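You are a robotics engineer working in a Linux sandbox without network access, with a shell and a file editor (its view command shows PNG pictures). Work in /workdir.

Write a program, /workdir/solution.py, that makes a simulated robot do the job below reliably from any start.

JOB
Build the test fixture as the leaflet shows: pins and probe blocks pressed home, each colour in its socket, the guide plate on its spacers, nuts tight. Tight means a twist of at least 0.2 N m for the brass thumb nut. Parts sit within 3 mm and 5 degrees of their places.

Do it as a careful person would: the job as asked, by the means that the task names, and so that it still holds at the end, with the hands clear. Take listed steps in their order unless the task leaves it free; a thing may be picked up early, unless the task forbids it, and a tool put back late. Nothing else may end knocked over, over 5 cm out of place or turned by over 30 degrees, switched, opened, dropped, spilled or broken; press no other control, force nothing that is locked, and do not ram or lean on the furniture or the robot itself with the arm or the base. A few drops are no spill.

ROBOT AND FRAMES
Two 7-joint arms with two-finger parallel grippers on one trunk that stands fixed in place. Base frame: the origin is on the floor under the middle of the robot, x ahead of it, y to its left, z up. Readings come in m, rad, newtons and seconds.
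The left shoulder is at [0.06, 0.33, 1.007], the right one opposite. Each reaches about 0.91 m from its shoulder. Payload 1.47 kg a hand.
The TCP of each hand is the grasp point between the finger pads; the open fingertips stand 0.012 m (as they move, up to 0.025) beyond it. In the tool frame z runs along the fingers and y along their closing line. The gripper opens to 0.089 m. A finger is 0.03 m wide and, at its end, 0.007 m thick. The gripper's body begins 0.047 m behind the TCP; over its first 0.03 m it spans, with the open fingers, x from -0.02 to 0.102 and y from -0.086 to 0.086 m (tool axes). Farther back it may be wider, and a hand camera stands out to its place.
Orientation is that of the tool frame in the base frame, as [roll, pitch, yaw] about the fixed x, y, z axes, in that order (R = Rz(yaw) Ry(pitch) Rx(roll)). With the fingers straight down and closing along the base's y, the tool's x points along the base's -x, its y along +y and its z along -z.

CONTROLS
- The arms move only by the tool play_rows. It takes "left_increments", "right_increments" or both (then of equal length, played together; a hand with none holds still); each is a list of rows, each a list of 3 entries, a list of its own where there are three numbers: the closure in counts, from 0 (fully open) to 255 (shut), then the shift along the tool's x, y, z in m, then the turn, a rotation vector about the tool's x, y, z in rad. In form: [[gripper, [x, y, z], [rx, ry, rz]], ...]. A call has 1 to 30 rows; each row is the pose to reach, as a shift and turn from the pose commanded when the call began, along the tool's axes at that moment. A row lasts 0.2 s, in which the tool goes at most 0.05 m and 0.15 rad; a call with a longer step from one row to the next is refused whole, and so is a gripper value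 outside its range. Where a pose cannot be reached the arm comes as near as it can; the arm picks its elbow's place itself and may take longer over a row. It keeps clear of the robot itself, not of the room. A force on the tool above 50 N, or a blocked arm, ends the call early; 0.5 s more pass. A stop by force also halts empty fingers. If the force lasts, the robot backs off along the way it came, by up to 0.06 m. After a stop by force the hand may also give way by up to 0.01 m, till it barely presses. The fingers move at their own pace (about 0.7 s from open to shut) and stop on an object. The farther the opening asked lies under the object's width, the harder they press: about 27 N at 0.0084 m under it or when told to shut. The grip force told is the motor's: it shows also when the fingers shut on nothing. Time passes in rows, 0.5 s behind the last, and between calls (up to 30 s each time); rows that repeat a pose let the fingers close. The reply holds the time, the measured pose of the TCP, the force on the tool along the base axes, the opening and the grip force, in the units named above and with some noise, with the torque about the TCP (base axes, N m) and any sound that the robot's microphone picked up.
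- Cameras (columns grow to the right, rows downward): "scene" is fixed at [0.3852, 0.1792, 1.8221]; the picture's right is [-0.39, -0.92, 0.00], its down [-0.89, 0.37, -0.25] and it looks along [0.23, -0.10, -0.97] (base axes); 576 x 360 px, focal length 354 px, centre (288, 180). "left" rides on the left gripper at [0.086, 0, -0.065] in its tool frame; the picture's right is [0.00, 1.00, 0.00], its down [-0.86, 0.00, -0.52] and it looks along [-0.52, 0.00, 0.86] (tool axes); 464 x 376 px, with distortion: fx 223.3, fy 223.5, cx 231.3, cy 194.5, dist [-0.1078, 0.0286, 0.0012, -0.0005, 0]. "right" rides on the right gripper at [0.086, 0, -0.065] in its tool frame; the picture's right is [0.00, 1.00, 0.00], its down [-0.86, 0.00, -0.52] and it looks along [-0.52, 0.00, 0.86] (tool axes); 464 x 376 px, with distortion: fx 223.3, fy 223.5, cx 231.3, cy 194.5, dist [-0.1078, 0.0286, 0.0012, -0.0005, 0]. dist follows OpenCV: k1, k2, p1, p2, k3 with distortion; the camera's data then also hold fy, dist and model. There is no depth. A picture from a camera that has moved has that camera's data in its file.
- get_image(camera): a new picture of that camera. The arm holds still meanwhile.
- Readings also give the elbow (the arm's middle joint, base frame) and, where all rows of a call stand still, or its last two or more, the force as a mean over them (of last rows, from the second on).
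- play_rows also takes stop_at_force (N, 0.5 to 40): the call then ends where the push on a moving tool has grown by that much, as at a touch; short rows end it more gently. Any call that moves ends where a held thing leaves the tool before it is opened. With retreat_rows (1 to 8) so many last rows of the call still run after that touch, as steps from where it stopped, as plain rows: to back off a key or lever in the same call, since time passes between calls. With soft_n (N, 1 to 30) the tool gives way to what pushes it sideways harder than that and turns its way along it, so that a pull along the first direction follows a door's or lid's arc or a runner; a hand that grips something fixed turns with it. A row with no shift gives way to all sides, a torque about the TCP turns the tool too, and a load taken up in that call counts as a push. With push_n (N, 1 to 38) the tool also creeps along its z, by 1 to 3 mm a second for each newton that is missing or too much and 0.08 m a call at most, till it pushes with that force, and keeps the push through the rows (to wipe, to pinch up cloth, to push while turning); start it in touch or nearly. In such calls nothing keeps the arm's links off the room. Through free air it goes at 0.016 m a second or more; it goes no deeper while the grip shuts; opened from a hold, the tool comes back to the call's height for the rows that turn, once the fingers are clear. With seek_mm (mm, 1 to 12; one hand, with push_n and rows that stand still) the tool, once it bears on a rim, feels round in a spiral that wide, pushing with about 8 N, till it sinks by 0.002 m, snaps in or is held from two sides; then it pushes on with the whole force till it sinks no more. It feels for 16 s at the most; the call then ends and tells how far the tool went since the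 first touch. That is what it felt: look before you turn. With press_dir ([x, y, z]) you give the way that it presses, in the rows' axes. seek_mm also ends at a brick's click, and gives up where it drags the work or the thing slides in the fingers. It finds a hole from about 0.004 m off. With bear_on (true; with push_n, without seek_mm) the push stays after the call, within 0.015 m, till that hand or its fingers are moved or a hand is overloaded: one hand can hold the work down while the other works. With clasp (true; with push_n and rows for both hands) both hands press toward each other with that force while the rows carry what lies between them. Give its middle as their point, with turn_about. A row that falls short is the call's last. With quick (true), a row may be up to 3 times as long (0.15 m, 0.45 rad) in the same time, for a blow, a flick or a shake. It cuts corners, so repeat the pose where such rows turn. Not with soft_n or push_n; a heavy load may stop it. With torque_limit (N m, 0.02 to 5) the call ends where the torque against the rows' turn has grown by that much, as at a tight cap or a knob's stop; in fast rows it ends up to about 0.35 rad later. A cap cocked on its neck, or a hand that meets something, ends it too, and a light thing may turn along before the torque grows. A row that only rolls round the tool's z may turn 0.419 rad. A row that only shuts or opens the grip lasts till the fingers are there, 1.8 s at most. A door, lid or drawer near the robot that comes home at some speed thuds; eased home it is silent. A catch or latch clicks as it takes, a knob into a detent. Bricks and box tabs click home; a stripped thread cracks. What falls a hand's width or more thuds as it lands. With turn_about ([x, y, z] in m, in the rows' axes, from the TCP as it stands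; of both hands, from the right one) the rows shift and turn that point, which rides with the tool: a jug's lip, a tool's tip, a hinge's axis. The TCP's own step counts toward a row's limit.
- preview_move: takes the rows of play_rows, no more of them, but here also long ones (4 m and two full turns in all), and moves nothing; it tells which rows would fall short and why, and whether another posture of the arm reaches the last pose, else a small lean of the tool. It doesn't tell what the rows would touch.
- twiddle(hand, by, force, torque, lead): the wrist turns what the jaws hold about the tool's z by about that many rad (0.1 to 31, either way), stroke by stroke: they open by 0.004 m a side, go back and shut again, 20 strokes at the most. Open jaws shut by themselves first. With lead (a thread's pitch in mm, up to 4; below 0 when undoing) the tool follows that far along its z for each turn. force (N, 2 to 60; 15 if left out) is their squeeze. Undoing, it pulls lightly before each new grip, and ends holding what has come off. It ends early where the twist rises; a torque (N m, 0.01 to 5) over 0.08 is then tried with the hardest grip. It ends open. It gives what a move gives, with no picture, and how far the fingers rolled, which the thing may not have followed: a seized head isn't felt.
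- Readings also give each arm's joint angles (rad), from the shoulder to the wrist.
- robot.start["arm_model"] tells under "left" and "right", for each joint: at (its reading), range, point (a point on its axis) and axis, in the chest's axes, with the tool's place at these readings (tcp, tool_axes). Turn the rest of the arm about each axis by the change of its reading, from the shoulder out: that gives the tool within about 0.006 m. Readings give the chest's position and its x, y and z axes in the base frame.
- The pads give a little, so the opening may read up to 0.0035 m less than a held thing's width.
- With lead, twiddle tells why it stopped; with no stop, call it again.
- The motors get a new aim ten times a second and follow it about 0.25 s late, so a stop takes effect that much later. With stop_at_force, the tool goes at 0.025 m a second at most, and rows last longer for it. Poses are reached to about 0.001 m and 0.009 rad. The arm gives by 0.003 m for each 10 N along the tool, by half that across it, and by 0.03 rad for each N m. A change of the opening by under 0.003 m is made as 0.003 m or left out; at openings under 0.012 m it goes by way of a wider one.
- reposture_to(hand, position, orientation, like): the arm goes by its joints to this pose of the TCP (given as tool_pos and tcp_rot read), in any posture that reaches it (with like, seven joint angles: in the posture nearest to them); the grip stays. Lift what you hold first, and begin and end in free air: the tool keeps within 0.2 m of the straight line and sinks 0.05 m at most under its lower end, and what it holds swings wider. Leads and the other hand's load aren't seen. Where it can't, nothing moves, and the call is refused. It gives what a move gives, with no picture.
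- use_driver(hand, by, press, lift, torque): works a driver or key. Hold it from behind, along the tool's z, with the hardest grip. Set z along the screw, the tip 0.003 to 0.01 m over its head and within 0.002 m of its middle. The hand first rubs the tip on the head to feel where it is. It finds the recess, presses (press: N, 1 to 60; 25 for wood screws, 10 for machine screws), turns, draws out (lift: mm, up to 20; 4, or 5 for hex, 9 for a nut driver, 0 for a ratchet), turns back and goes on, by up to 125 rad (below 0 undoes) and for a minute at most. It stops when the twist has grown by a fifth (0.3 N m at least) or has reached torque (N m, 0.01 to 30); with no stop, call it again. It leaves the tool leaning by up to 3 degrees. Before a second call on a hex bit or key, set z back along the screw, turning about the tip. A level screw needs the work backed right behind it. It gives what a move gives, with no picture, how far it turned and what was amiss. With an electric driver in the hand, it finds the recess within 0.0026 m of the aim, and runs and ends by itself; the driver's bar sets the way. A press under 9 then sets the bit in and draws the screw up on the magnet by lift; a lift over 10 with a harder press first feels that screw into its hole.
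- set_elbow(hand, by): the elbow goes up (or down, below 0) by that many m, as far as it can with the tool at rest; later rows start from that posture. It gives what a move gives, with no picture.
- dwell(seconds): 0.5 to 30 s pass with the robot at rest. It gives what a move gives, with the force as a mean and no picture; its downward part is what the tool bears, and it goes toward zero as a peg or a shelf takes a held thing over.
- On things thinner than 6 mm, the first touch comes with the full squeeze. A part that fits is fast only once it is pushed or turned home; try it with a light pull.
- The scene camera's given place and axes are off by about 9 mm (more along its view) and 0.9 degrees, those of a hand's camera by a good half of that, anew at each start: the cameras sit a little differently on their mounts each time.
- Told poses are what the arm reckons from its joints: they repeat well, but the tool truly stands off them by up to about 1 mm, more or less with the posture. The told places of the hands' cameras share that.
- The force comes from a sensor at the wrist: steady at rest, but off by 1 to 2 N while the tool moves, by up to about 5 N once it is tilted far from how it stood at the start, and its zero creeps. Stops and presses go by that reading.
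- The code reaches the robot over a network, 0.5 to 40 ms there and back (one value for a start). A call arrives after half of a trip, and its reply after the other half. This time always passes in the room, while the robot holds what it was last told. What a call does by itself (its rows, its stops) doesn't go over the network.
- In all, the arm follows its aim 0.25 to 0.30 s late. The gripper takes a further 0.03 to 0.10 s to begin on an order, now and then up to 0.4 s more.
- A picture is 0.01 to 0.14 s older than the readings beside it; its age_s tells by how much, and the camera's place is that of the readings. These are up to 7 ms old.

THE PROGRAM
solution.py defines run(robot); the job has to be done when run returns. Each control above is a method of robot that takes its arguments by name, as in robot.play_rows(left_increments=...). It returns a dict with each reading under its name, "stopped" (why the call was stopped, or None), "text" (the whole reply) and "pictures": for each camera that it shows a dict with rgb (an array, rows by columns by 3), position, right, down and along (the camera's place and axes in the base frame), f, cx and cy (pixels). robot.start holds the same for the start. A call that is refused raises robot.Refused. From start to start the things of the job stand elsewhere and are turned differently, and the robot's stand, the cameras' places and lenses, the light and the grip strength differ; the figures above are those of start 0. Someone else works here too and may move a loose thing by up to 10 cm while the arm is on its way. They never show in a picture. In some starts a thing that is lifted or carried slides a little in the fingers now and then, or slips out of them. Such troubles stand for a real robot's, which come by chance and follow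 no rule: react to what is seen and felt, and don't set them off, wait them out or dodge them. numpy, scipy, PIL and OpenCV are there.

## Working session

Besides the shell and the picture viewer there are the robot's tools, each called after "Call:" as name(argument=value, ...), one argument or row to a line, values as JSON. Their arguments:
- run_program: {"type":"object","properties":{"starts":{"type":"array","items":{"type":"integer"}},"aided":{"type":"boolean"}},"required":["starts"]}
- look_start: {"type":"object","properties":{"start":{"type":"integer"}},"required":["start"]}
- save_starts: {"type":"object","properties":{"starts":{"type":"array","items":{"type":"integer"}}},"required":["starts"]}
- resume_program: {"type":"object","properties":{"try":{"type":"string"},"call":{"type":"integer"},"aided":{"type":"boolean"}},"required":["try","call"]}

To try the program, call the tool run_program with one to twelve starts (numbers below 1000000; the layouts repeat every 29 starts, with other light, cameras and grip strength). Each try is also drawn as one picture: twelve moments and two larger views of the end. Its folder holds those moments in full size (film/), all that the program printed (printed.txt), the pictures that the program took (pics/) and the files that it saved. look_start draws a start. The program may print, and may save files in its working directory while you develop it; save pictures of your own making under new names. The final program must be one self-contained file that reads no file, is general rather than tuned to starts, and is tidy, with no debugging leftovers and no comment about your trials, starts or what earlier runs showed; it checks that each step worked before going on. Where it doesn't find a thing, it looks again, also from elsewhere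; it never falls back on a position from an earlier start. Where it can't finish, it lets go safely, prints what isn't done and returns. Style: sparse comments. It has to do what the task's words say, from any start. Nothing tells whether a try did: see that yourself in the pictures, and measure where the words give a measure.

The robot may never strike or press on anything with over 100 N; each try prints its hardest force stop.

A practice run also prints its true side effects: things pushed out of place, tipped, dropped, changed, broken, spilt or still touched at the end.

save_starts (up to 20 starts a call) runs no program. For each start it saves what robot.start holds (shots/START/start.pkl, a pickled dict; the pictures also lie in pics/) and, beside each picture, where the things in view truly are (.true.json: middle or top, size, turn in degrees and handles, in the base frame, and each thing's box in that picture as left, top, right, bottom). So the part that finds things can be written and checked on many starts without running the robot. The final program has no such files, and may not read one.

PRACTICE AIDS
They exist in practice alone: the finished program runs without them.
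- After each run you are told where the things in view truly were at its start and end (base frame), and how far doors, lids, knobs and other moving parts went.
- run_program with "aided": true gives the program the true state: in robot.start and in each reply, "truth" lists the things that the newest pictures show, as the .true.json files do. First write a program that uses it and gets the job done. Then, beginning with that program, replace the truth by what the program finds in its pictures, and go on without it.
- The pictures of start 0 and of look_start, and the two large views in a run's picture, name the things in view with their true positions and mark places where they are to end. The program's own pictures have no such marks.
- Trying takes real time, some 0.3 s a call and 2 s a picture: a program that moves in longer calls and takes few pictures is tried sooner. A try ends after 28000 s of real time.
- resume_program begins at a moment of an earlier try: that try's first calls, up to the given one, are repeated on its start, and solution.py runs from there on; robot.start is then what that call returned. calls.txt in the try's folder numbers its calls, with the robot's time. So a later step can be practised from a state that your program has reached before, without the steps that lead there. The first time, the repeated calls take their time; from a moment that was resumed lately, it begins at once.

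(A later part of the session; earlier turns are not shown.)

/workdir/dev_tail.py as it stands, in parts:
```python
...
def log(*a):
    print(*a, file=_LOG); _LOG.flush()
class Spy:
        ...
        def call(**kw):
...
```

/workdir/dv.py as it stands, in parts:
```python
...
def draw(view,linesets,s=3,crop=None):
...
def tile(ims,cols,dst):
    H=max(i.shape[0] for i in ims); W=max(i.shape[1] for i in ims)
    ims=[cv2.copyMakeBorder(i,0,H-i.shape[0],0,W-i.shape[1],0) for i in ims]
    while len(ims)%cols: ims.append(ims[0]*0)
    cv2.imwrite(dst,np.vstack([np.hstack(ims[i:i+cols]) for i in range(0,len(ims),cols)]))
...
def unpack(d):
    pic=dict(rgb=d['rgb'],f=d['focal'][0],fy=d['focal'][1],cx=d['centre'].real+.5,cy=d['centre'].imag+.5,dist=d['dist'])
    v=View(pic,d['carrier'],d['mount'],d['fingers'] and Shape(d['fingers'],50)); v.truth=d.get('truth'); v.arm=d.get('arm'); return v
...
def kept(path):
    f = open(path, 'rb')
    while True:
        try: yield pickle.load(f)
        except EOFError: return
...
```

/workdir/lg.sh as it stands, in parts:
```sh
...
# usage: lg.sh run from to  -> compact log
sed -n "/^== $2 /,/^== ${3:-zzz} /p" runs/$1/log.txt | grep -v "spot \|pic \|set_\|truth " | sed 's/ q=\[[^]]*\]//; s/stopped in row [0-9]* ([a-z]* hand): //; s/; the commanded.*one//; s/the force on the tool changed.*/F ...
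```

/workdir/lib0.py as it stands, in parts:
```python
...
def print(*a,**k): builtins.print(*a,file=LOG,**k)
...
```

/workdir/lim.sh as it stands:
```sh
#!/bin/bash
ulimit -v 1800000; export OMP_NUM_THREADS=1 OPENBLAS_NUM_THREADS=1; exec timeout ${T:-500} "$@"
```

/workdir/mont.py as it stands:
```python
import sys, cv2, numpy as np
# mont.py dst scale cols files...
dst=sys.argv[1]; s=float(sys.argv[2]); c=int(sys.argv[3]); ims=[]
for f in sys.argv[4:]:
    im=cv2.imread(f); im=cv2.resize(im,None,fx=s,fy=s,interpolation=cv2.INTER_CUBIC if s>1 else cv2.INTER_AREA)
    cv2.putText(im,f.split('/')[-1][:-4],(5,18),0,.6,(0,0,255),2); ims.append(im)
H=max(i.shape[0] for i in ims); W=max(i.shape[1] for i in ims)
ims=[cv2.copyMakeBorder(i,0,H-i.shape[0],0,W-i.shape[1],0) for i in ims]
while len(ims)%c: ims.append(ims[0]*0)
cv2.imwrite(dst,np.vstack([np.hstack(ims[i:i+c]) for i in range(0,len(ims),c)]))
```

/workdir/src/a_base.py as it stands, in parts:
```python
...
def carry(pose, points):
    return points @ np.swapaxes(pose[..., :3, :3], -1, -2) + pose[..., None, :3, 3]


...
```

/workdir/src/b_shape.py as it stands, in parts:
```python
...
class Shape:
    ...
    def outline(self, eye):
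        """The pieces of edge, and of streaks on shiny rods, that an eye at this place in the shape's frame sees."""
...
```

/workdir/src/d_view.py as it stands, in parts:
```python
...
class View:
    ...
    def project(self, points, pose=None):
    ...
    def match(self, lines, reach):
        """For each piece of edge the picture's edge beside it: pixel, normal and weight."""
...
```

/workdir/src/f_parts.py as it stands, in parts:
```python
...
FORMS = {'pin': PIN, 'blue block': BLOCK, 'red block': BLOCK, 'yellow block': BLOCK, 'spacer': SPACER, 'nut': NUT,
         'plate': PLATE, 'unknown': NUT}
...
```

```bash
cd /workdir; sed -n '1525,1725p' runs/041_start107/log.txt | grep -v "spot \|pic \|set_" | sed 's/stopped in row [0-9]* ([a-z]* hand): //; s/; the commanded.*//; s/press_dir=\[[^]]*\] //; s/the force on the tool changed.*/FORCE/' | cut -c1-190 | head -62
```

```text
   fixture [-0.8  0.2 -0. ] [-0.   -0.   -0.01] 0.31 54
   seen [('nut', [-195.0, 249.0, -42.0], 0.62)]
>> plan nut [-195.  249.  -42.] rG1.3[a60 x-2 d3]
  #993 t=1716 r play 5 p=[0.4866, 0.2336, 0.8257] op=0.0372 F=[1.3, -0.9, 0.1] q=[1.0, 0.9, 0.0, 1.3, -0.6, 0.9, -1.5]  
  #994 t=1717 r play 1 p=[0.4866, 0.2338, 0.8257] op=0.0372 F=[1.0, -0.9, -0.1] q=[1.0, 0.9, 0.0, 1.3, -0.6, 0.9, -1.5]  
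   confirm nut [-1.2  0.   0.6] [0.4 2.4 0.4] 0.68
  #996 t=1718 r play 2 p=[0.4858, 0.2333, 0.8126] op=0.0372 F=[1.3, -0.7, 0.0] q=[1.0, 0.9, 0.0, 1.3, -0.7, 0.9, -1.5]  
  #997 t=1720 r play 2 stop_at_force=5 p=[0.4854, 0.2333, 0.7797] op=0.0372 F=[1.2, -0.8, 0.0] q=[1.0, 0.9, 0.0, 1.3, -0.7, 0.9, -1.5]  
   approach off [ 0.7  0.2 -0.4]
  #998 t=1721 r play 1 p=[0.4855, 0.2332, 0.7798] op=0.0248 F=[1.3, -0.8, 0.0] q=[1.0, 0.9, 0.0, 1.3, -0.7, 0.9, -1.5]  
  #999 t=1722 r play 2 p=[0.4847, 0.2335, 0.8056] op=0.0248 F=[1.0, -0.5, -0.6] q=[1.0, 0.9, 0.0, 1.3, -0.7, 0.9, -1.5]  
  #1000 t=1727 r play 21 p=[0.7459, 0.0561, 0.8887] op=0.0248 F=[0.6, -0.9, 0.0] q=[-0.0, 1.0, 0.7, 1.2, 0.7, 0.5, -1.6]  
  #1002 t=1729 r play 1 p=[0.7459, 0.0561, 0.8876] op=0.0248 F=[0.9, -1.1, -0.1] q=[0.2, 1.0, 0.3, 1.2, 1.1, 0.7, -1.8]  
   in hand [ 0.1 -0.   1.2] [ 0.7  4.4 -0.3] 0.81
   fixture [0. 0. 0.] [ 0.    0.   -0.11] 0.0 0
   revised 50.0 [0.7518 0.0721 0.8562]
  #1004 t=1737 r play 4 p=[0.7465, 0.0575, 0.8879] op=0.0248 F=[1.2, -0.7, -0.4] q=[0.2, 0.9, 0.3, 1.2, 1.0, 0.7, -1.7]  
  #1005 t=1738 r play 1 p=[0.7465, 0.0574, 0.8879] op=0.0248 F=[1.0, -0.6, -0.4] q=[0.2, 0.9, 0.3, 1.2, 1.0, 0.7, -1.7]  
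   in hand [0.1 0.  0.6] [0.2 1.2 0.2] 0.84
   fixture [0. 0. 0.] [ 0.    0.   -0.11] 0.0 0
  #1007 t=1739 r play 1 p=[0.7467, 0.057, 0.8807] op=0.0248 F=[1.2, -0.4, -0.1] q=[0.2, 1.0, 0.3, 1.2, 1.0, 0.7, -1.7]  
  #1008 t=1740 r play 2 stop_at_force=4 p=[0.7464, 0.0569, 0.8731] op=0.0248 F=[0.9, -0.8, -0.3] q=[0.2, 1.0, 0.3, 1.2, 1.0, 0.7, -1.7] FORCE
   lowered 4.4 [ 0.2 -0.4]
  #1009 t=1757 r play 3 push_n=5 seek_mm=3 p=[0.7451, 0.0563, 0.8718] op=0.0248 F=[9.0, 5.4, 2.1] q=[0.2, 1.0, 0.3, 1.2, 1.0, 0.6, -1.7]  
   pressed 3.1 [-1.1 -1. ] 0
  #1010 t=1758 r play 2 p=[0.7399, 0.0586, 0.874] op=0.0248 F=[3.8, 6.6, -11.4] q=[0.2, 0.9, 0.3, 1.2, 1.0, 0.6, -1.7]  
  #1011 t=1758 r play 1 p=[0.7401, 0.0582, 0.8745] op=0.0248 F=[5.1, 6.4, -11.9] q=[0.2, 0.9, 0.3, 1.2, 1.0, 0.6, -1.7]  
  #1012 t=1760 r play 2 p=[0.745, 0.0482, 0.8862] op=0.0248 F=[-1.1, -3.4, -17.1] q=[0.2, 0.9, 0.3, 1.2, 1.0, 0.6, -1.7]  
  #1013 t=1760 r play 1 p=[0.7452, 0.048, 0.8865] op=0.0248 F=[-0.8, -3.5, -16.9] q=[0.2, 0.9, 0.3, 1.2, 1.0, 0.6, -1.7]  
  #1014 t=1761 r play 2 p=[0.7437, 0.0543, 0.8786] op=0.0248 F=[-1.9, -5.2, -16.8] q=[0.2, 0.9, 0.3, 1.2, 0.9, 0.6, -1.6]  
  #1015 t=1762 r play 1 p=[0.7436, 0.0543, 0.8786] op=0.0248 F=[-2.0, -5.2, -17.1] q=[0.2, 0.9, 0.3, 1.2, 0.9, 0.6, -1.6]  
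  #1016 t=1763 r play 2 p=[0.7412, 0.0565, 0.8776] op=0.0248 F=[3.9, 2.1, -12.9] q=[0.2, 0.9, 0.3, 1.2, 1.0, 0.6, -1.7] the arm was blocked
   revised 50.0 [0.7518 0.0721 0.8562]
  #1017 t=1771 r play 5 p=[0.7445, 0.0526, 0.8813] op=0.0248 F=[-1.2, -3.7, -16.7] q=[0.2, 0.9, 0.3, 1.2, 0.9, 0.7, -1.6]  
  #1018 t=1772 r play 1 p=[0.7445, 0.0526, 0.8813] op=0.0248 F=[-1.2, -3.7, -16.7] q=[0.2, 0.9, 0.3, 1.2, 0.9, 0.7, -1.6]  
  #1019 t=1774 r play 2 p=[0.7471, 0.0603, 0.8904] op=0.0248 F=[1.0, -0.8, -0.5] q=[0.2, 1.0, 0.3, 1.2, 0.9, 0.7, -1.7]  
  #1020 t=1775 r play 1 p=[0.7477, 0.0612, 0.8954] op=0.0248 F=[0.5, -0.6, -0.6] q=[0.2, 0.9, 0.3, 1.2, 0.9, 0.7, -1.6]  
  #1021 t=1776 r play 1 p=[0.7478, 0.0611, 0.8952] op=0.0248 F=[0.5, -0.6, -0.5] q=[0.2, 0.9, 0.3, 1.2, 0.9, 0.7, -1.6]  
  #1022 t=1777 r play 2 p=[0.747, 0.0569, 0.8881] op=0.0248 F=[1.1, -0.7, -0.7] q=[0.2, 1.0, 0.3, 1.2, 0.9, 0.7, -1.6]  
  #1023 t=1778 r play 1 p=[0.747, 0.0568, 0.8881] op=0.0248 F=[0.9, -0.8, -0.6] q=[0.2, 1.0, 0.3, 1.2, 0.9, 0.7, -1.6]  
   in hand [ 0.  -0.1  0. ] [0.6 3.3 0. ] 0.82
   fixture [0. 0. 0.] [ 0.    0.   -0.11] 0.0 0
  #1025 t=1779 r play 2 p=[0.7464, 0.058, 0.8812] op=0.0248 F=[1.1, -0.3, -0.7] q=[0.2, 1.0, 0.3, 1.1, 0.8, 0.7, -1.6]  
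  #1026 t=1780 r play 2 stop_at_force=4 p=[0.7467, 0.0579, 0.8803] op=0.0248 F=[0.6, -0.6, -0.3] q=[0.2, 1.0, 0.3, 1.1, 0.8, 0.7, -1.6] FORCE
   lowered 10.7 [ 0.3 -0.2]
  #1027 t=1783 r play 3 push_n=5 seek_mm=3 p=[0.7454, 0.0572, 0.8746] op=0.0248 F=[0.9, -0.5, 0.5] q=[0.2, 1.0, 0.3, 1.1, 0.8, 0.7, -1.6] it sank and bears again, or is held from two sides
   pressed 5.0 [-1.  -0.9] 0
  #1028 t=1784 r play 2 p=[0.7436, 0.0554, 0.8804] op=0.0248 F=[-0.6, -2.7, -16.6] q=[0.2, 1.0, 0.3, 1.1, 0.8, 0.7, -1.5]  
  #1029 t=1785 r play 1 p=[0.7444, 0.0571, 0.8908] op=0.0248 F=[0.7, -0.4, -0.4] q=[0.2, 0.9, 0.3, 1.1, 0.8, 0.7, -1.5]  
  #1030 t=1787 r play 1 p=[0.7457, 0.0575, 0.8933] op=0.0248 F=[0.5, -0.6, -0.6] q=[0.2, 0.9, 0.3, 1.1, 0.8, 0.7, -1.5]  
   revised 50.0 [0.7518 0.0721 0.8562]
  #1031 t=1795 r play 3 p=[0.7471, 0.0581, 0.8885] op=0.0248 F=[0.6, -0.5, -0.5] q=[0.2, 1.0, 0.3, 1.1, 0.8, 0.7, -1.5]  
  #1032 t=1795 r play 1 p=[0.747, 0.0579, 0.8883] op=0.0248 F=[0.5, -0.5, -0.7] q=[0.2, 1.0, 0.3, 1.1, 0.8, 0.7, -1.5]  
   in hand [ 0.  -0.2  0.3] [0.2 1.1 0.4] 0.8
   fixture [0.  0.8 0. ] [ 0.   -0.    0.44] 0.78 102
  #1034 t=1796 r play 1 p=[0.747, 0.0581, 0.8819] op=0.0248 F=[1.7, -0.7, 0.1] q=[0.2, 1.0, 0.2, 1.1, 0.8, 0.7, -1.5]  
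  #1035 t=1797 r play 2 stop_at_force=4 p=[0.7471, 0.0581, 0.8819] op=0.0248 F=[1.4, -0.9, 0.7] q=[0.2, 1.0, 0.2, 1.1, 0.8, 0.7, -1.5] FORCE
   lowered 12.3 [ 0.6 -0.4]
  #1036 t=1801 r play 3 push_n=5 seek_mm=3 p=[0.7442, 0.0584, 0.8753] op=0.0248 F=[0.2, -0.1, 0.6] q=[0.2, 1.0, 0.3, 1.1, 0.8, 0.7, -1.5] it sank and bears again, or is held from two sides
   pressed 5.7 [-2.3 -0.1] 0
  #1037 t=1802 r play 2 p=[0.7434, 0.0564, 0.8801] op=0.0248 F=[-0.3, -2.2, -16.7] q=[0.2, 1.0, 0.2, 1.1, 0.8, 0.7, -1.5]  
  #1038 t=1803 r play 1 p=[0.7418, 0.058, 0.879] op=0.0248 F=[-0.6, -2.7, -16.8] q=[0.2, 1.0, 0.2, 1.1, 0.8, 0.7, -1.5]  
```

```bash
cd /workdir; sed -n '1440,1930p' runs/041_start104/log.txt | grep -v "spot \|pic \|set_\|^  #" | cut -c1-190 | head -80
```

```text
   seen []
   seen []
   fixture [0. 0. 0.] [0.   0.   0.13] 0.0 0
   seen [('nut', [-173.0, 389.0, -46.0], 0.75)]
>> plan nut [-173.  389.  -46.] lG0.2[a-20 x5 d3]
   confirm nut [-0.2  0.5  0.7] [-1.   1.1 -0. ] 0.71
   approach off [-0.8 -0.1  0.1]
   seen [('nut', [-135.0, 227.0, -33.0], 0.45), ('spacer', [-219.0, 108.0, -39.0], 0.41)]
   fixture [ 0.1  1.3 -0. ] [-0.   -0.    0.37] 0.6 160
   seen [('nut', [-135.0, 227.0, -37.0], 0.72)]
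>> plan nut [-135.  227.  -37.] lG0.1[a-10 x0 d3]
   confirm nut [0.6 0.5 0.5] [-1.3  1.4 -0. ] 0.68
   approach off [-0.1  0.2  0.2]
   in hand [-0.9 -1.1  0. ] [-0.4  1.9 -0. ] 0.89
   fixture [ 0.1  1.  -0.1] [ 0.   -0.    0.02] 0.58 76
   lowered 7.0 [-1.2 -0.1]
   pressed 0.9 [0.2 0.9] 0
   confirm nut [-0.2  0.6  0.4] [-0.5  1.1  0. ] 0.67
>> stance left [0.   4.45 9.6 ]
   fixture [-0.3  1.4  0. ] [ 0.   -0.   -0.12] 0.68 735
   turns 6.07 True
== 19 call 989 t=1652 real=2455
   fixture [-0.3 -0.1 -0. ] [-0.   -0.   -0.03] 0.42 334
   seen []
   fixture [-0.4 -0.4 -0.1] [ 0.  0. -0.] 0.52 749
   seen []
   fixture [-0.1  0.7  0.1] [ 0.    0.   -0.25] 0.59 979
   seen [('nut', [-120.0, -72.0, -36.0], 0.46)]
   seen [('nut', [-121.0, -69.0, -33.0], 0.59)]
>> plan nut [-121.  -69.  -33.] lG7.2skew15[a50 x10 d2]
   confirm nut [-1.  -1.3  0.5] [0.5 0.  1. ] 0.55
   approach off [ 0.2 -0.4  0.5]
   in hand [-0.4  0.3  0.8] [ 4.4 -0.6  1.9] 0.86
   fixture [-0.5  0.4  0. ] [-0.  -0.   0.1] 0.62 353
   revised 1.5 [0.6022 0.1215 0.8565]
   in hand [-0.1  0.1  0. ] [-0.3  0.3  1.3] 0.88
   fixture [-0.6  0.8  0. ] [-0.   -0.    0.07] 0.58 480
   lowered 10.7 [0.2 0.6]
   pressed 3.4 [-0.8  0.9] 0
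   revised 6.4 [ 0.4048 -0.085   0.7698]
   in hand [0.6 2.5 0.1] [-0.1 -0.1  1.2] 0.58
   lowered 1.4 [-0.6 -0.4]
   confirm nut [2.7 1.  0.9] [-1.   0.2  0.7] 0.55
>> plan nut [-138. -113.  -34.] lG1.1[a60 x-2 d3]
   confirm nut [0.4 0.4 0.6] [-0.7  0.1 -1.3] 0.59
   approach off [ 0.2  0.3 -0.9]
   in hand [-0.2  0.4  2.6] [-4.5  1.   0.7] 0.9
   fixture [-0.7  0.9 -0. ] [-0.   -0.    0.27] 0.64 428
   revised 50.0 [0.6022 0.1215 0.8565]
   in hand [-0.   0.1  0.7] [-0.5  0.1  0.2] 0.91
   fixture [-0.4  0.4  0. ] [0.   0.   0.29] 0.61 325
   lowered 11.2 [0.6 0.4]
   pressed 4.0 [-1.1  0.6] 0
   revised 50.0 [0.6022 0.1215 0.8565]
   in hand [-0.   0.2 -0. ] [-1.4  0.3  1. ] 0.88
   fixture [-2.   1.3  0. ] [0.   0.   0.98] 0.65 299
   lowered 11.5 [1.2 0.1]
   pressed 11.5 [ 1.6 -0. ] 0
   revised 50.0 [0.6022 0.1215 0.8565]
   in hand [0.  0.1 0.3] [ 0.6 -0.1  0. ] 0.88
   fixture [-1.7  1.5  0. ] [0.   0.   1.01] 0.65 296
   lowered 12.0 [ 0.7 -0.3]
   pressed 4.5 [-3.2  2.6] 0
   revised 50.0 [0.6022 0.1215 0.8565]
   in hand [ 0.1 -0.   0.2] [ 0.4 -0.1 -0.5] 0.88
   fixture [0.  0.2 0. ] [ 0.    0.   -0.58] 0.43 319
   lowered 11.7 [ 0.3 -0.2]
   pressed 11.6 [-0.9  2.4] 0
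   revised 50.0 [0.6022 0.1215 0.8565]
   in hand [0. 0. 0.] [ 0.2 -0.  -0.3] 0.86
   fixture [-0.2 -0.2 -0. ] [ 0.    0.   -0.49] 0.4 328
   lowered 11.6 [-0.3 -0.5]
   pressed 6.6 [-4.2 -6.9] 0
   revised 50.0 [0.6022 0.1215 0.8565]
   in hand [ 0. -0.  0.] [-0.   0.  -0.2] 0.87
   fixture [-0.2 -0.3 -0. ] [ 0.    0.   -0.44] 0.36 326
   lowered 11.7 [ 0.1 -0.5]
   pressed 11.6 [-1.1 -3.5] 0
   revised 50.0 [0.6022 0.1215 0.8565]
   lowered 3.0 [-0.   0.7]
```

```bash
cd /workdir; cat pic.py; cat > kv.py <<'E'
from dv import *
import sys
# kv.py RUN cols call... : crops of kept views with model overlay (upper: raw, lower: overlay)
run,cols,calls=sys.argv[1],int(sys.argv[2]),[int(a) for a in sys.argv[3:]]
ims=[]
for k in kept(f'runs/{run}/kept.pkl'):
    if k['n'] in calls:
        v=unpack(k['view']) if isinstance(k['view'],dict) else k['view']; f=FORMS[k['name']]; c=v.project(k['pose'][None,:3,3])[0]; r=int(os.environ.get('R',55))
        box=(c.real-r,c.imag-r,c.real+r,c.imag+r)
        ims+=[draw(v,[],3,box),draw(v,[carry(k['pose'],v.outline(f.shape,k['pose']))],3,box)]
        print(k['n'],k['tag'],[(t['name'],t['centre'],t['tilt']) for t in v.truth or [] if k['name'].split()[0] in t['name'] and np.linalg.norm(t['centre']-k['pose'][:3,3])<.025])
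tile(ims,cols,'v/a.png')
E
grep -n "pic " runs/041_start99/log.txt | awk '{print $2}' | tr -d '#' | awk '$1>1020 && $1<1200' | tr '\n' ' '; ./lim.sh python3 kv.py 041_start99 4 1034 1041 1048 1051 1061 1068
```

```text
import sys,re,glob,subprocess
run,scale,cols,*calls=sys.argv[1:]
ns=[int(m) for m in re.findall(r'#(\d+) pic',open(f'runs/{run}/log.txt').read())]
fs=sorted((f for f in glob.glob(f'runs/{run}/pics/*.png') if not f.split('/')[-1].startswith('000')),key=lambda f:int(f.split('/')[-1].split('_')[0]))
print(len(ns),len(fs))
sel=[fs[len(fs)-len(ns)+ns.index(int(c))] for c in calls]; print(sel)
subprocess.run(['python3','mont.py','v/a.png',scale,cols]+sel)
1021 1024 1027 1034 1041 1048 1051 1055 1058 1061 1068 1075 1079 1088 1092 1095 1162 1166 1169 1176 1179 1185 1188 1195 1034 confirm []
1041 hand []
1048 confirm []
1051 confirm []
1061 confirm []
1068 hand []
```

View /workdir/v/a.png

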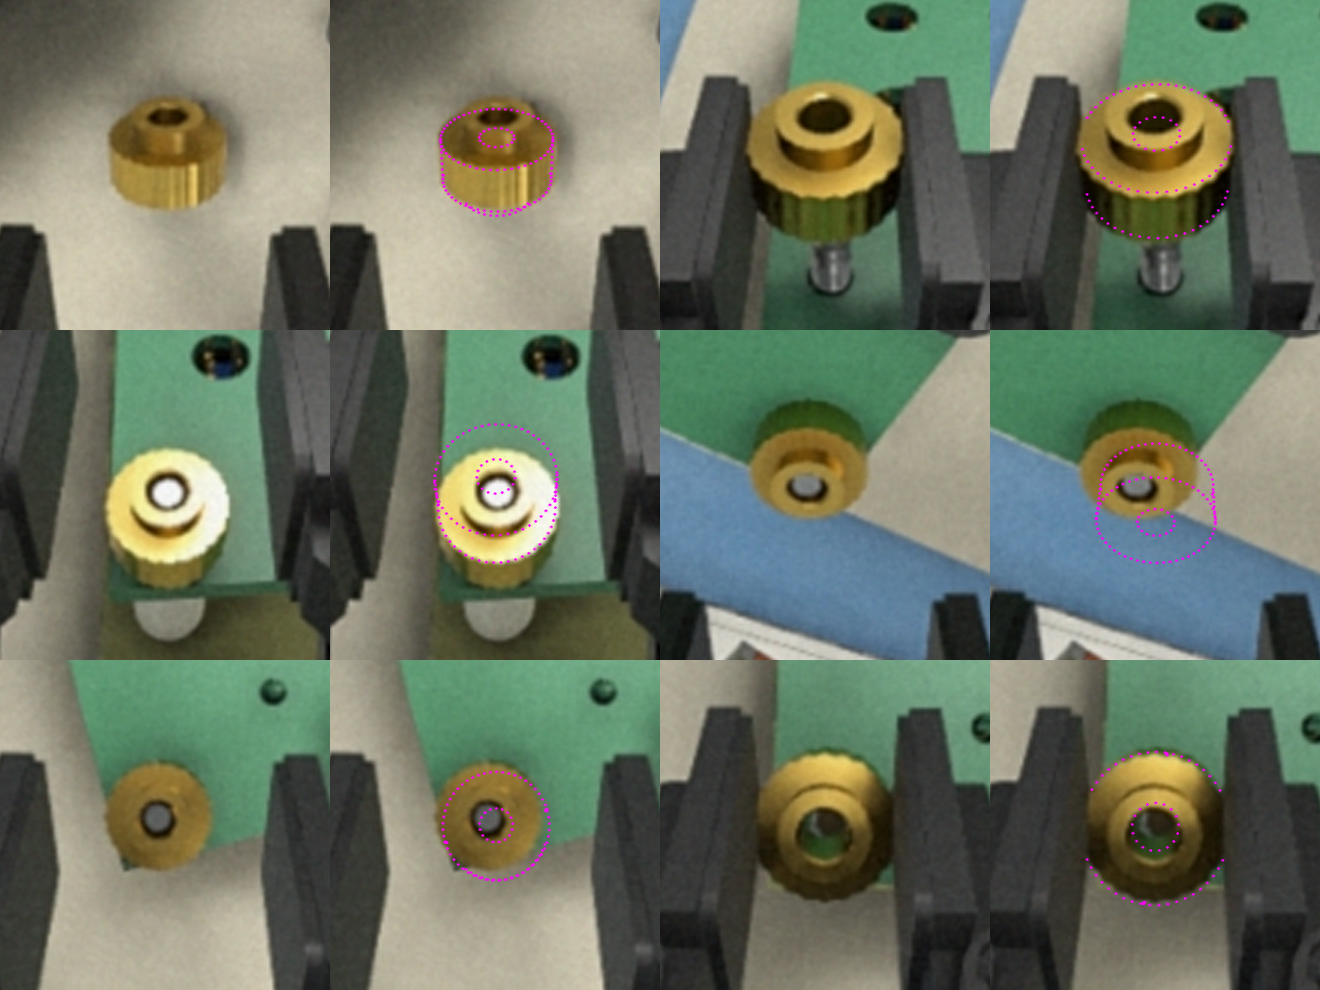

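```bash
cd /workdir; sed -n '1525,1600p' runs/041_start107/log.txt | grep "truth\|pic" | tr '\n' ';'; echo;  sed -n '1575,1660p' runs/041_start104/log.txt | grep "truth\|pic" | tr '\n' ';'; ./lim.sh python3 kv.py 041_start107 4 995 1003 1006; cp v/a.png v/b.png;  ./lim.sh python3 kv.py 041_start104 4 $(sed -n '1585,1650p' runs/041_start104/log.txt | grep "pic" | awk '{print $1}' | tr -d '#'); python3 mont.py v/c.png 0.7 1 v/b.png v/a.png
```

```text
  #995 pic right;  #1003 pic right;  #1006 pic right;  #1024 pic right;  #1033 pic right;
  #1012 pic left;  #1015 pic left;  #1022 pic left;  #1025 pic left;  #1037 pic left;  #1043 pic left;  #1046 pic left;  #1056 pic left;  #1059 pic left;995 confirm []
1003 hand []
1006 hand []
1015 confirm []
1022 hand []
1025 hand []
1037 hand []
1043 confirm []
1046 confirm []
1056 hand []
```

View /workdir/v/b.png

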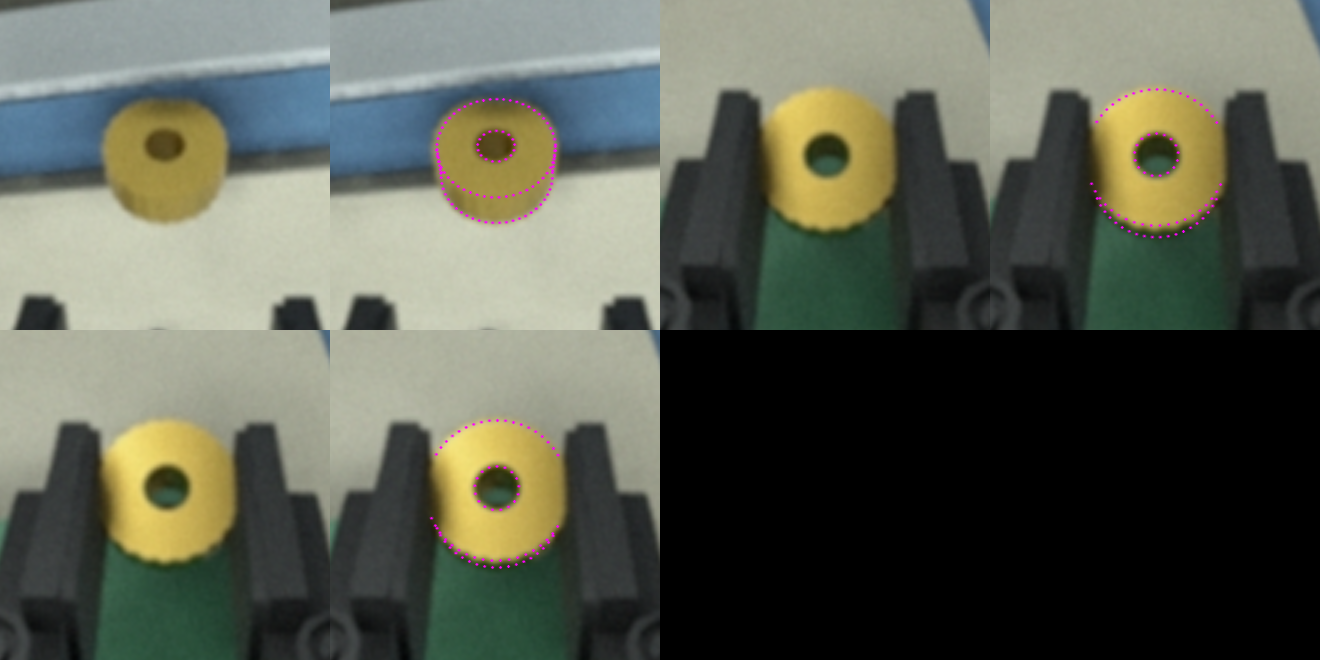

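View /workdir/v/a.png

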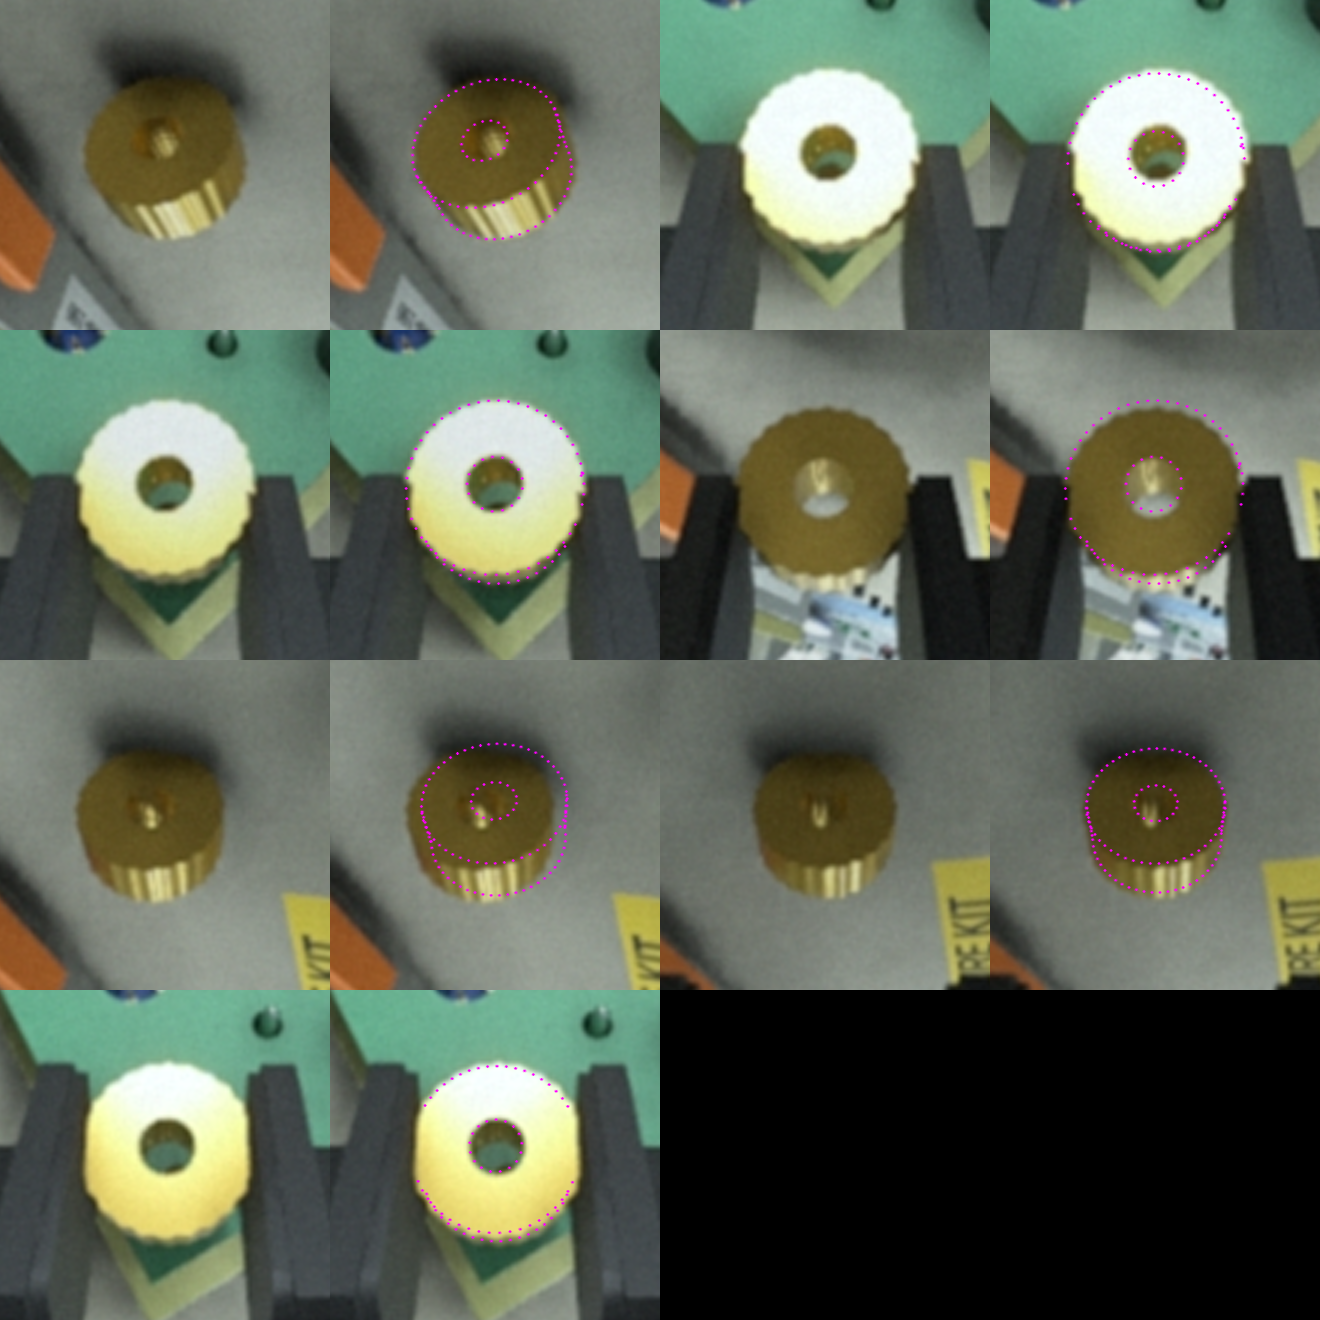

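```bash
cd /workdir; sed -n '1603,1617p;1651,1662p' runs/041_start104/log.txt | grep -v "spot \|pic \|set_" | sed 's/ q=\[[^]]*\]//; s/stopped in row [0-9]* ([a-z]* hand): //; s/; the commanded.*//; s/press_dir=\[[^]]*\] //; s/the force on the tool changed.*/FORCE/' | cut -c1-150; sed -n '1680,1730p' runs/041_start107/log.txt | grep -v "spot \|pic \|set_" | sed 's/ q=\[[^]]*\]//; s/stopped in row [0-9]* ([a-z]* hand): //; s/; the commanded.*//; s/press_dir=\[[^]]*\] //; s/the force on the tool changed.*/FORCE/' | cut -c1-150; cat > /tmp/nl.py <<'E'
import re,glob
for f in sorted(glob.glob('runs/03[279]*/log.txt')+glob.glob('runs/041*/log.txt')):
    cur=None;out=[]
    for l in open(f):
        if l.startswith('>> plan'):
            m=re.match(r'>> plan nut .*\] .G.*\[a(-?\d+)',l); cur=m and m[1]
            if cur: out.append(f'| a{cur}')
        elif cur and l.startswith(('   lowered','   pressed')) and len(out)<26: out.append(l.split()[1])
    print(f[5:18],*out)
E
python3 /tmp/nl.py
```

```text
  #1023 t=1729 l play 5 p=[0.6201, 0.1399, 0.8802] op=0.0253 F=[-0.1, -0.9, -1.2]  
  #1024 t=1730 l play 1 p=[0.6201, 0.1399, 0.8804] op=0.0253 F=[-0.1, -0.8, -1.2]  
   in hand [-0.1  0.1  0. ] [-0.3  0.3  1.3] 0.88
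   fixture [-0.6  0.8  0. ] [-0.   -0.    0.07] 0.58 480
  #1026 t=1731 l play 1 p=[0.6197, 0.1398, 0.873] op=0.0253 F=[-0.1, -0.6, -1.0]  
  #1027 t=1732 l play 2 stop_at_force=4 p=[0.6207, 0.1402, 0.8717] op=0.0253 F=[-1.1, -1.2, 0.0] FORCE
   lowered 10.7 [0.2 0.6]
  #1028 t=1750 l play 3 push_n=5 seek_mm=3 p=[0.6197, 0.1405, 0.8644] op=0.0249 F=[-1.6, 7.9, 4.6]  
   pressed 3.4 [-0.8  0.9] 0
  #1029 t=1751 l play 2 p=[0.6181, 0.1354, 0.8792] op=0.0249 F=[-1.0, -0.7, -2.5]  
  #1030 t=1752 l play 1 p=[0.6195, 0.1356, 0.8819] op=0.0249 F=[-0.1, -0.8, -1.4]  
  #1031 t=1752 l play 1 p=[0.6195, 0.1355, 0.8818] op=0.0249 F=[0.0, -0.7, -1.3]  
  #1032 t=1753 l play 2 p=[0.6192, 0.1407, 0.8829] op=0.0249 F=[0.1, -0.9, -1.3]  
   revised 6.4 [ 0.4048 -0.085   0.7698]
  #1057 t=1800 l play 4 p=[0.6104, 0.1353, 0.8875] op=0.0249 F=[0.0, -0.9, -1.2]  
  #1058 t=1801 l play 1 p=[0.6102, 0.1352, 0.8873] op=0.0249 F=[-0.3, -0.6, -1.2]  
   in hand [-0.   0.1  0.7] [-0.5  0.1  0.2] 0.91
   fixture [-0.4  0.4  0. ] [0.   0.   0.29] 0.61 325
  #1060 t=1802 l play 1 p=[0.611, 0.1357, 0.8799] op=0.0249 F=[0.1, -0.7, -0.9]  
  #1061 t=1803 l play 2 stop_at_force=4 p=[0.6111, 0.136, 0.8785] op=0.0249 F=[-0.3, -0.8, -0.5] FORCE
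   lowered 11.2 [0.6 0.4]
  #1062 t=1806 l play 3 push_n=5 seek_mm=3 p=[0.6094, 0.1362, 0.8713] op=0.0249 F=[-0.2, -1.0, -0.3] it sank and bears again, or is held from two side
   pressed 4.0 [-1.1  0.6] 0
  #1063 t=1807 l play 2 p=[0.6096, 0.1369, 0.8903] op=0.0249 F=[-0.3, -0.2, -1.1]  
   revised 50.0 [0.6022 0.1215 0.8565]
   confirm nut [-5.3  0.8 -0.2] [ 0.1  0.5 -2.3] 0.4
>> plan nut [-204.  252.  -41.] rG1.6[a60 x-2 d3]
  #1108 t=1905 r play 3 p=[0.4776, 0.2353, 0.826] op=0.0367 F=[1.1, -0.4, -0.4]  
  #1109 t=1906 r play 1 p=[0.4776, 0.2353, 0.8261] op=0.0367 F=[1.1, -0.4, -0.4]  
   confirm nut [-0.2  0.3  0.4] [ 0.5  3.1 -0.9] 0.39
  #1111 t=1907 r play 2 p=[0.477, 0.235, 0.8128] op=0.0367 F=[1.1, -0.7, -0.2]  
  #1112 t=1909 r play 2 stop_at_force=5 p=[0.4773, 0.2352, 0.7809] op=0.0367 F=[1.2, -0.4, 0.2]  
   approach off [ 0.7 -0.4  0.6]
  #1113 t=1911 r play 1 p=[0.4761, 0.2365, 0.7838] op=0.0151 F=[0.5, -1.2, 0.8] the held thing left the tool
  #1114 t=1912 r play 1 p=[0.4761, 0.2365, 0.7837] op=0.0372 F=[1.2, -0.7, 0.1]  
  #1115 t=1913 r play 3 p=[0.4764, 0.2363, 0.8284] op=0.0372 F=[1.4, -0.7, -0.6]  
  #1116 t=1915 r play 8 p=[0.5144, 0.2092, 0.8184] op=0.0888 F=[1.2, -0.7, -0.2]  
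  #1117 t=1916 r play 1 p=[0.5145, 0.2092, 0.8187] op=0.0888 F=[1.4, -0.8, -0.3]  
  #1119 t=1919 r play 15 p=[0.4645, 0.2125, 0.8199] op=0.0888 F=[1.1, -0.7, -0.4]  
  #1120 t=1920 r play 1 p=[0.4645, 0.2126, 0.8202] op=0.0888 F=[1.3, -0.8, -0.4]  
   fixture [-1.6  1.5 -0.2] [-0.   -0.   -0.09] 0.54 110
   seen [('nut', [-198.0, 251.0, -46.0], 0.59)]
  #1122 t=1928 r play 5 p=[0.4666, 0.2151, 0.8216] op=0.0888 F=[1.3, -1.3, -0.3]  
  #1123 t=1929 r play 1 p=[0.4667, 0.215, 0.8215] op=0.0888 F=[1.2, -1.3, -0.3]  
   seen [('nut', [-198.0, 251.0, -46.0], 0.61)]
>> plan nut [-198.  251.  -46.] rR11.2[a-130 x-10 d4]
  #1125 t=1942 r play 11 p=[0.4867, 0.233, 0.8247] op=0.0372 F=[1.1, -0.9, -0.4]  
  #1127 t=1944 r play 1 p=[0.4865, 0.2324, 0.8238] op=0.0372 F=[1.1, -0.6, -0.2]  
   confirm nut [-0.3 -0.7  0.4] [0.1 1.3 0. ] 0.43
  #1129 t=1946 r play 2 p=[0.4868, 0.2317, 0.8112] op=0.0372 F=[1.0, -0.4, -0.4]  
  #1130 t=1947 r play 2 stop_at_force=5 p=[0.4867, 0.2322, 0.7793] op=0.0372 F=[0.8, -0.6, -0.3]  
   approach off [0.4 0.3 0.5]
  #1131 t=1949 r play 1 p=[0.4866, 0.2322, 0.7793] op=0.0248 F=[0.8, -0.7, -0.4]  
  #1132 t=1950 r play 2 p=[0.4868, 0.232, 0.8044] op=0.0248 F=[1.2, -0.8, -1.1]  
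  #1133 t=1952 r play 27 p=[0.5007, 0.183, 0.8286] op=0.0161 F=[0.7, -0.2, -0.6] the held thing left the tool
  #1134 t=1954 r play 3 p=[0.4835, 0.2037, 0.8649] op=0.0161 F=[1.2, -0.4, -0.3]  thud, thud, thud
  #1135 t=1956 r play 10 p=[0.5146, 0.1741, 0.9083] op=0.0888 F=[0.9, -0.8, -0.2]  
  #1136 t=1957 r play 1 p=[0.5147, 0.174, 0.9081] op=0.0888 F=[0.8, -1.0, -0.3]  
  #1138 t=1959 r play 8 p=[0.4327, 0.1791, 0.8875] op=0.0888 F=[0.8, -1.0, -0.8]  
  #1139 t=1960 r play 1 p=[0.4327, 0.1793, 0.8877] op=0.0888 F=[0.8, -0.9, -1.0]  
032_start0/lo
032_start15/l | a30 1.2 | a0 1.0 | a0 5.7 -0.9 | a10 1.9 1.9
032_start17/l
032_start18/l | a150 1.1 | a0 4.7 -0.6 | a20 5.7 0.0 | a5 1.3
032_start21/l | a15 6.0 0.2 | a5 0.1 | a0 0.6 | a0 0.5
032_start23/l | a10 2.0 1.7 | a5 0.8 | a15 1.3 | a15 | a-30
037_start58/l
037_start59/l
037_start65/l | a10 1.3 1.3 | a10 1.0 1.0 | a0 1.2 1.2 | a30 1.0 1.0
037_start69/l | a20 3.3 3.0 | a0 | a-70 | a10 0.3 0.3 | a90 2.4 2.4 | a20 0.8 0.8
037_start71/l
037_start83/l | a5 1.3 1.3 | a30 1.4 1.4 | a80 8.4 2.8 | a20 5.2 -0.1
039_start100/ | a15 1.1 1.1 | a0 0.3 0.3 | a15 0.1 0.1 | a10 6.1 0.3
039_start102/ | a30 0.9 0.9 | a0 5.8 -0.4 | a0 0.8 0.8 | a15 1.1 1.1
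039_start87/l | a-40 5.7 0.5 | a0 5.8 -0.2 | a5 0.7 0.7 | a30 1.3 1.3
039_start88/l | a5 1.2 1.2 | a-5 1.0 1.0 | a0 0.8 0.8 | a80 1.7 1.7
039_start90/l | a50 1.5 1.5 | a-5 0.4 0.4 | a0 5.2 -1.2 | a40 2.2 2.2
039_start95/l | a0 1.1 1.1 | a-50 1.4 1.4 | a80 8.7 2.4 | a30 0.4 0.4
041_start104/ | a-5 | a-5 1.3 1.3 | a-10 3.4 0.3 | a-20 | a-10 7.0 0.9 | a50 10.7 3.4 1.4 | a60 11.2 4.0 11.5 11.5 12.0 4.5 11.7 11.6 11.6 6.6 | a60 | a50 | a50
041_start107/ | a40 | a10 1.7 1.7 | a0 0.4 0.4 | a-15 0.6 0.6 | a60 4.4 3.1 10.7 5.0 12.3 5.7 13.1 6.4 13.0 6.4 13.4 6.9 4.7 | a60
041_start110/ | a20 0.9 0.9 | a80 1.9 1.9 | a15 1.0 1.0 | a5 0.9 0.9
041_start114/ | a5 1.4 1.4 | a0 0.2 0.2 | a15 1.0 1.0 | a20 0.9 0.9
041_start89/l | a30 1.1 1.1 | a0 0.5 0.5 | a5 0.1 0.1 | a10 4.6 -0.4
041_start99/l | a30 0.9 0.9 | a0 | a-5 1.0 1.0 | a0 0.8 0.8 | a10 | a90 3.3 -1.9 | a-10 | a50 9.1 0.8 | a15 -5.9 -5.9 | a15 13.7 13.7 13.4 13.5 | a40
```

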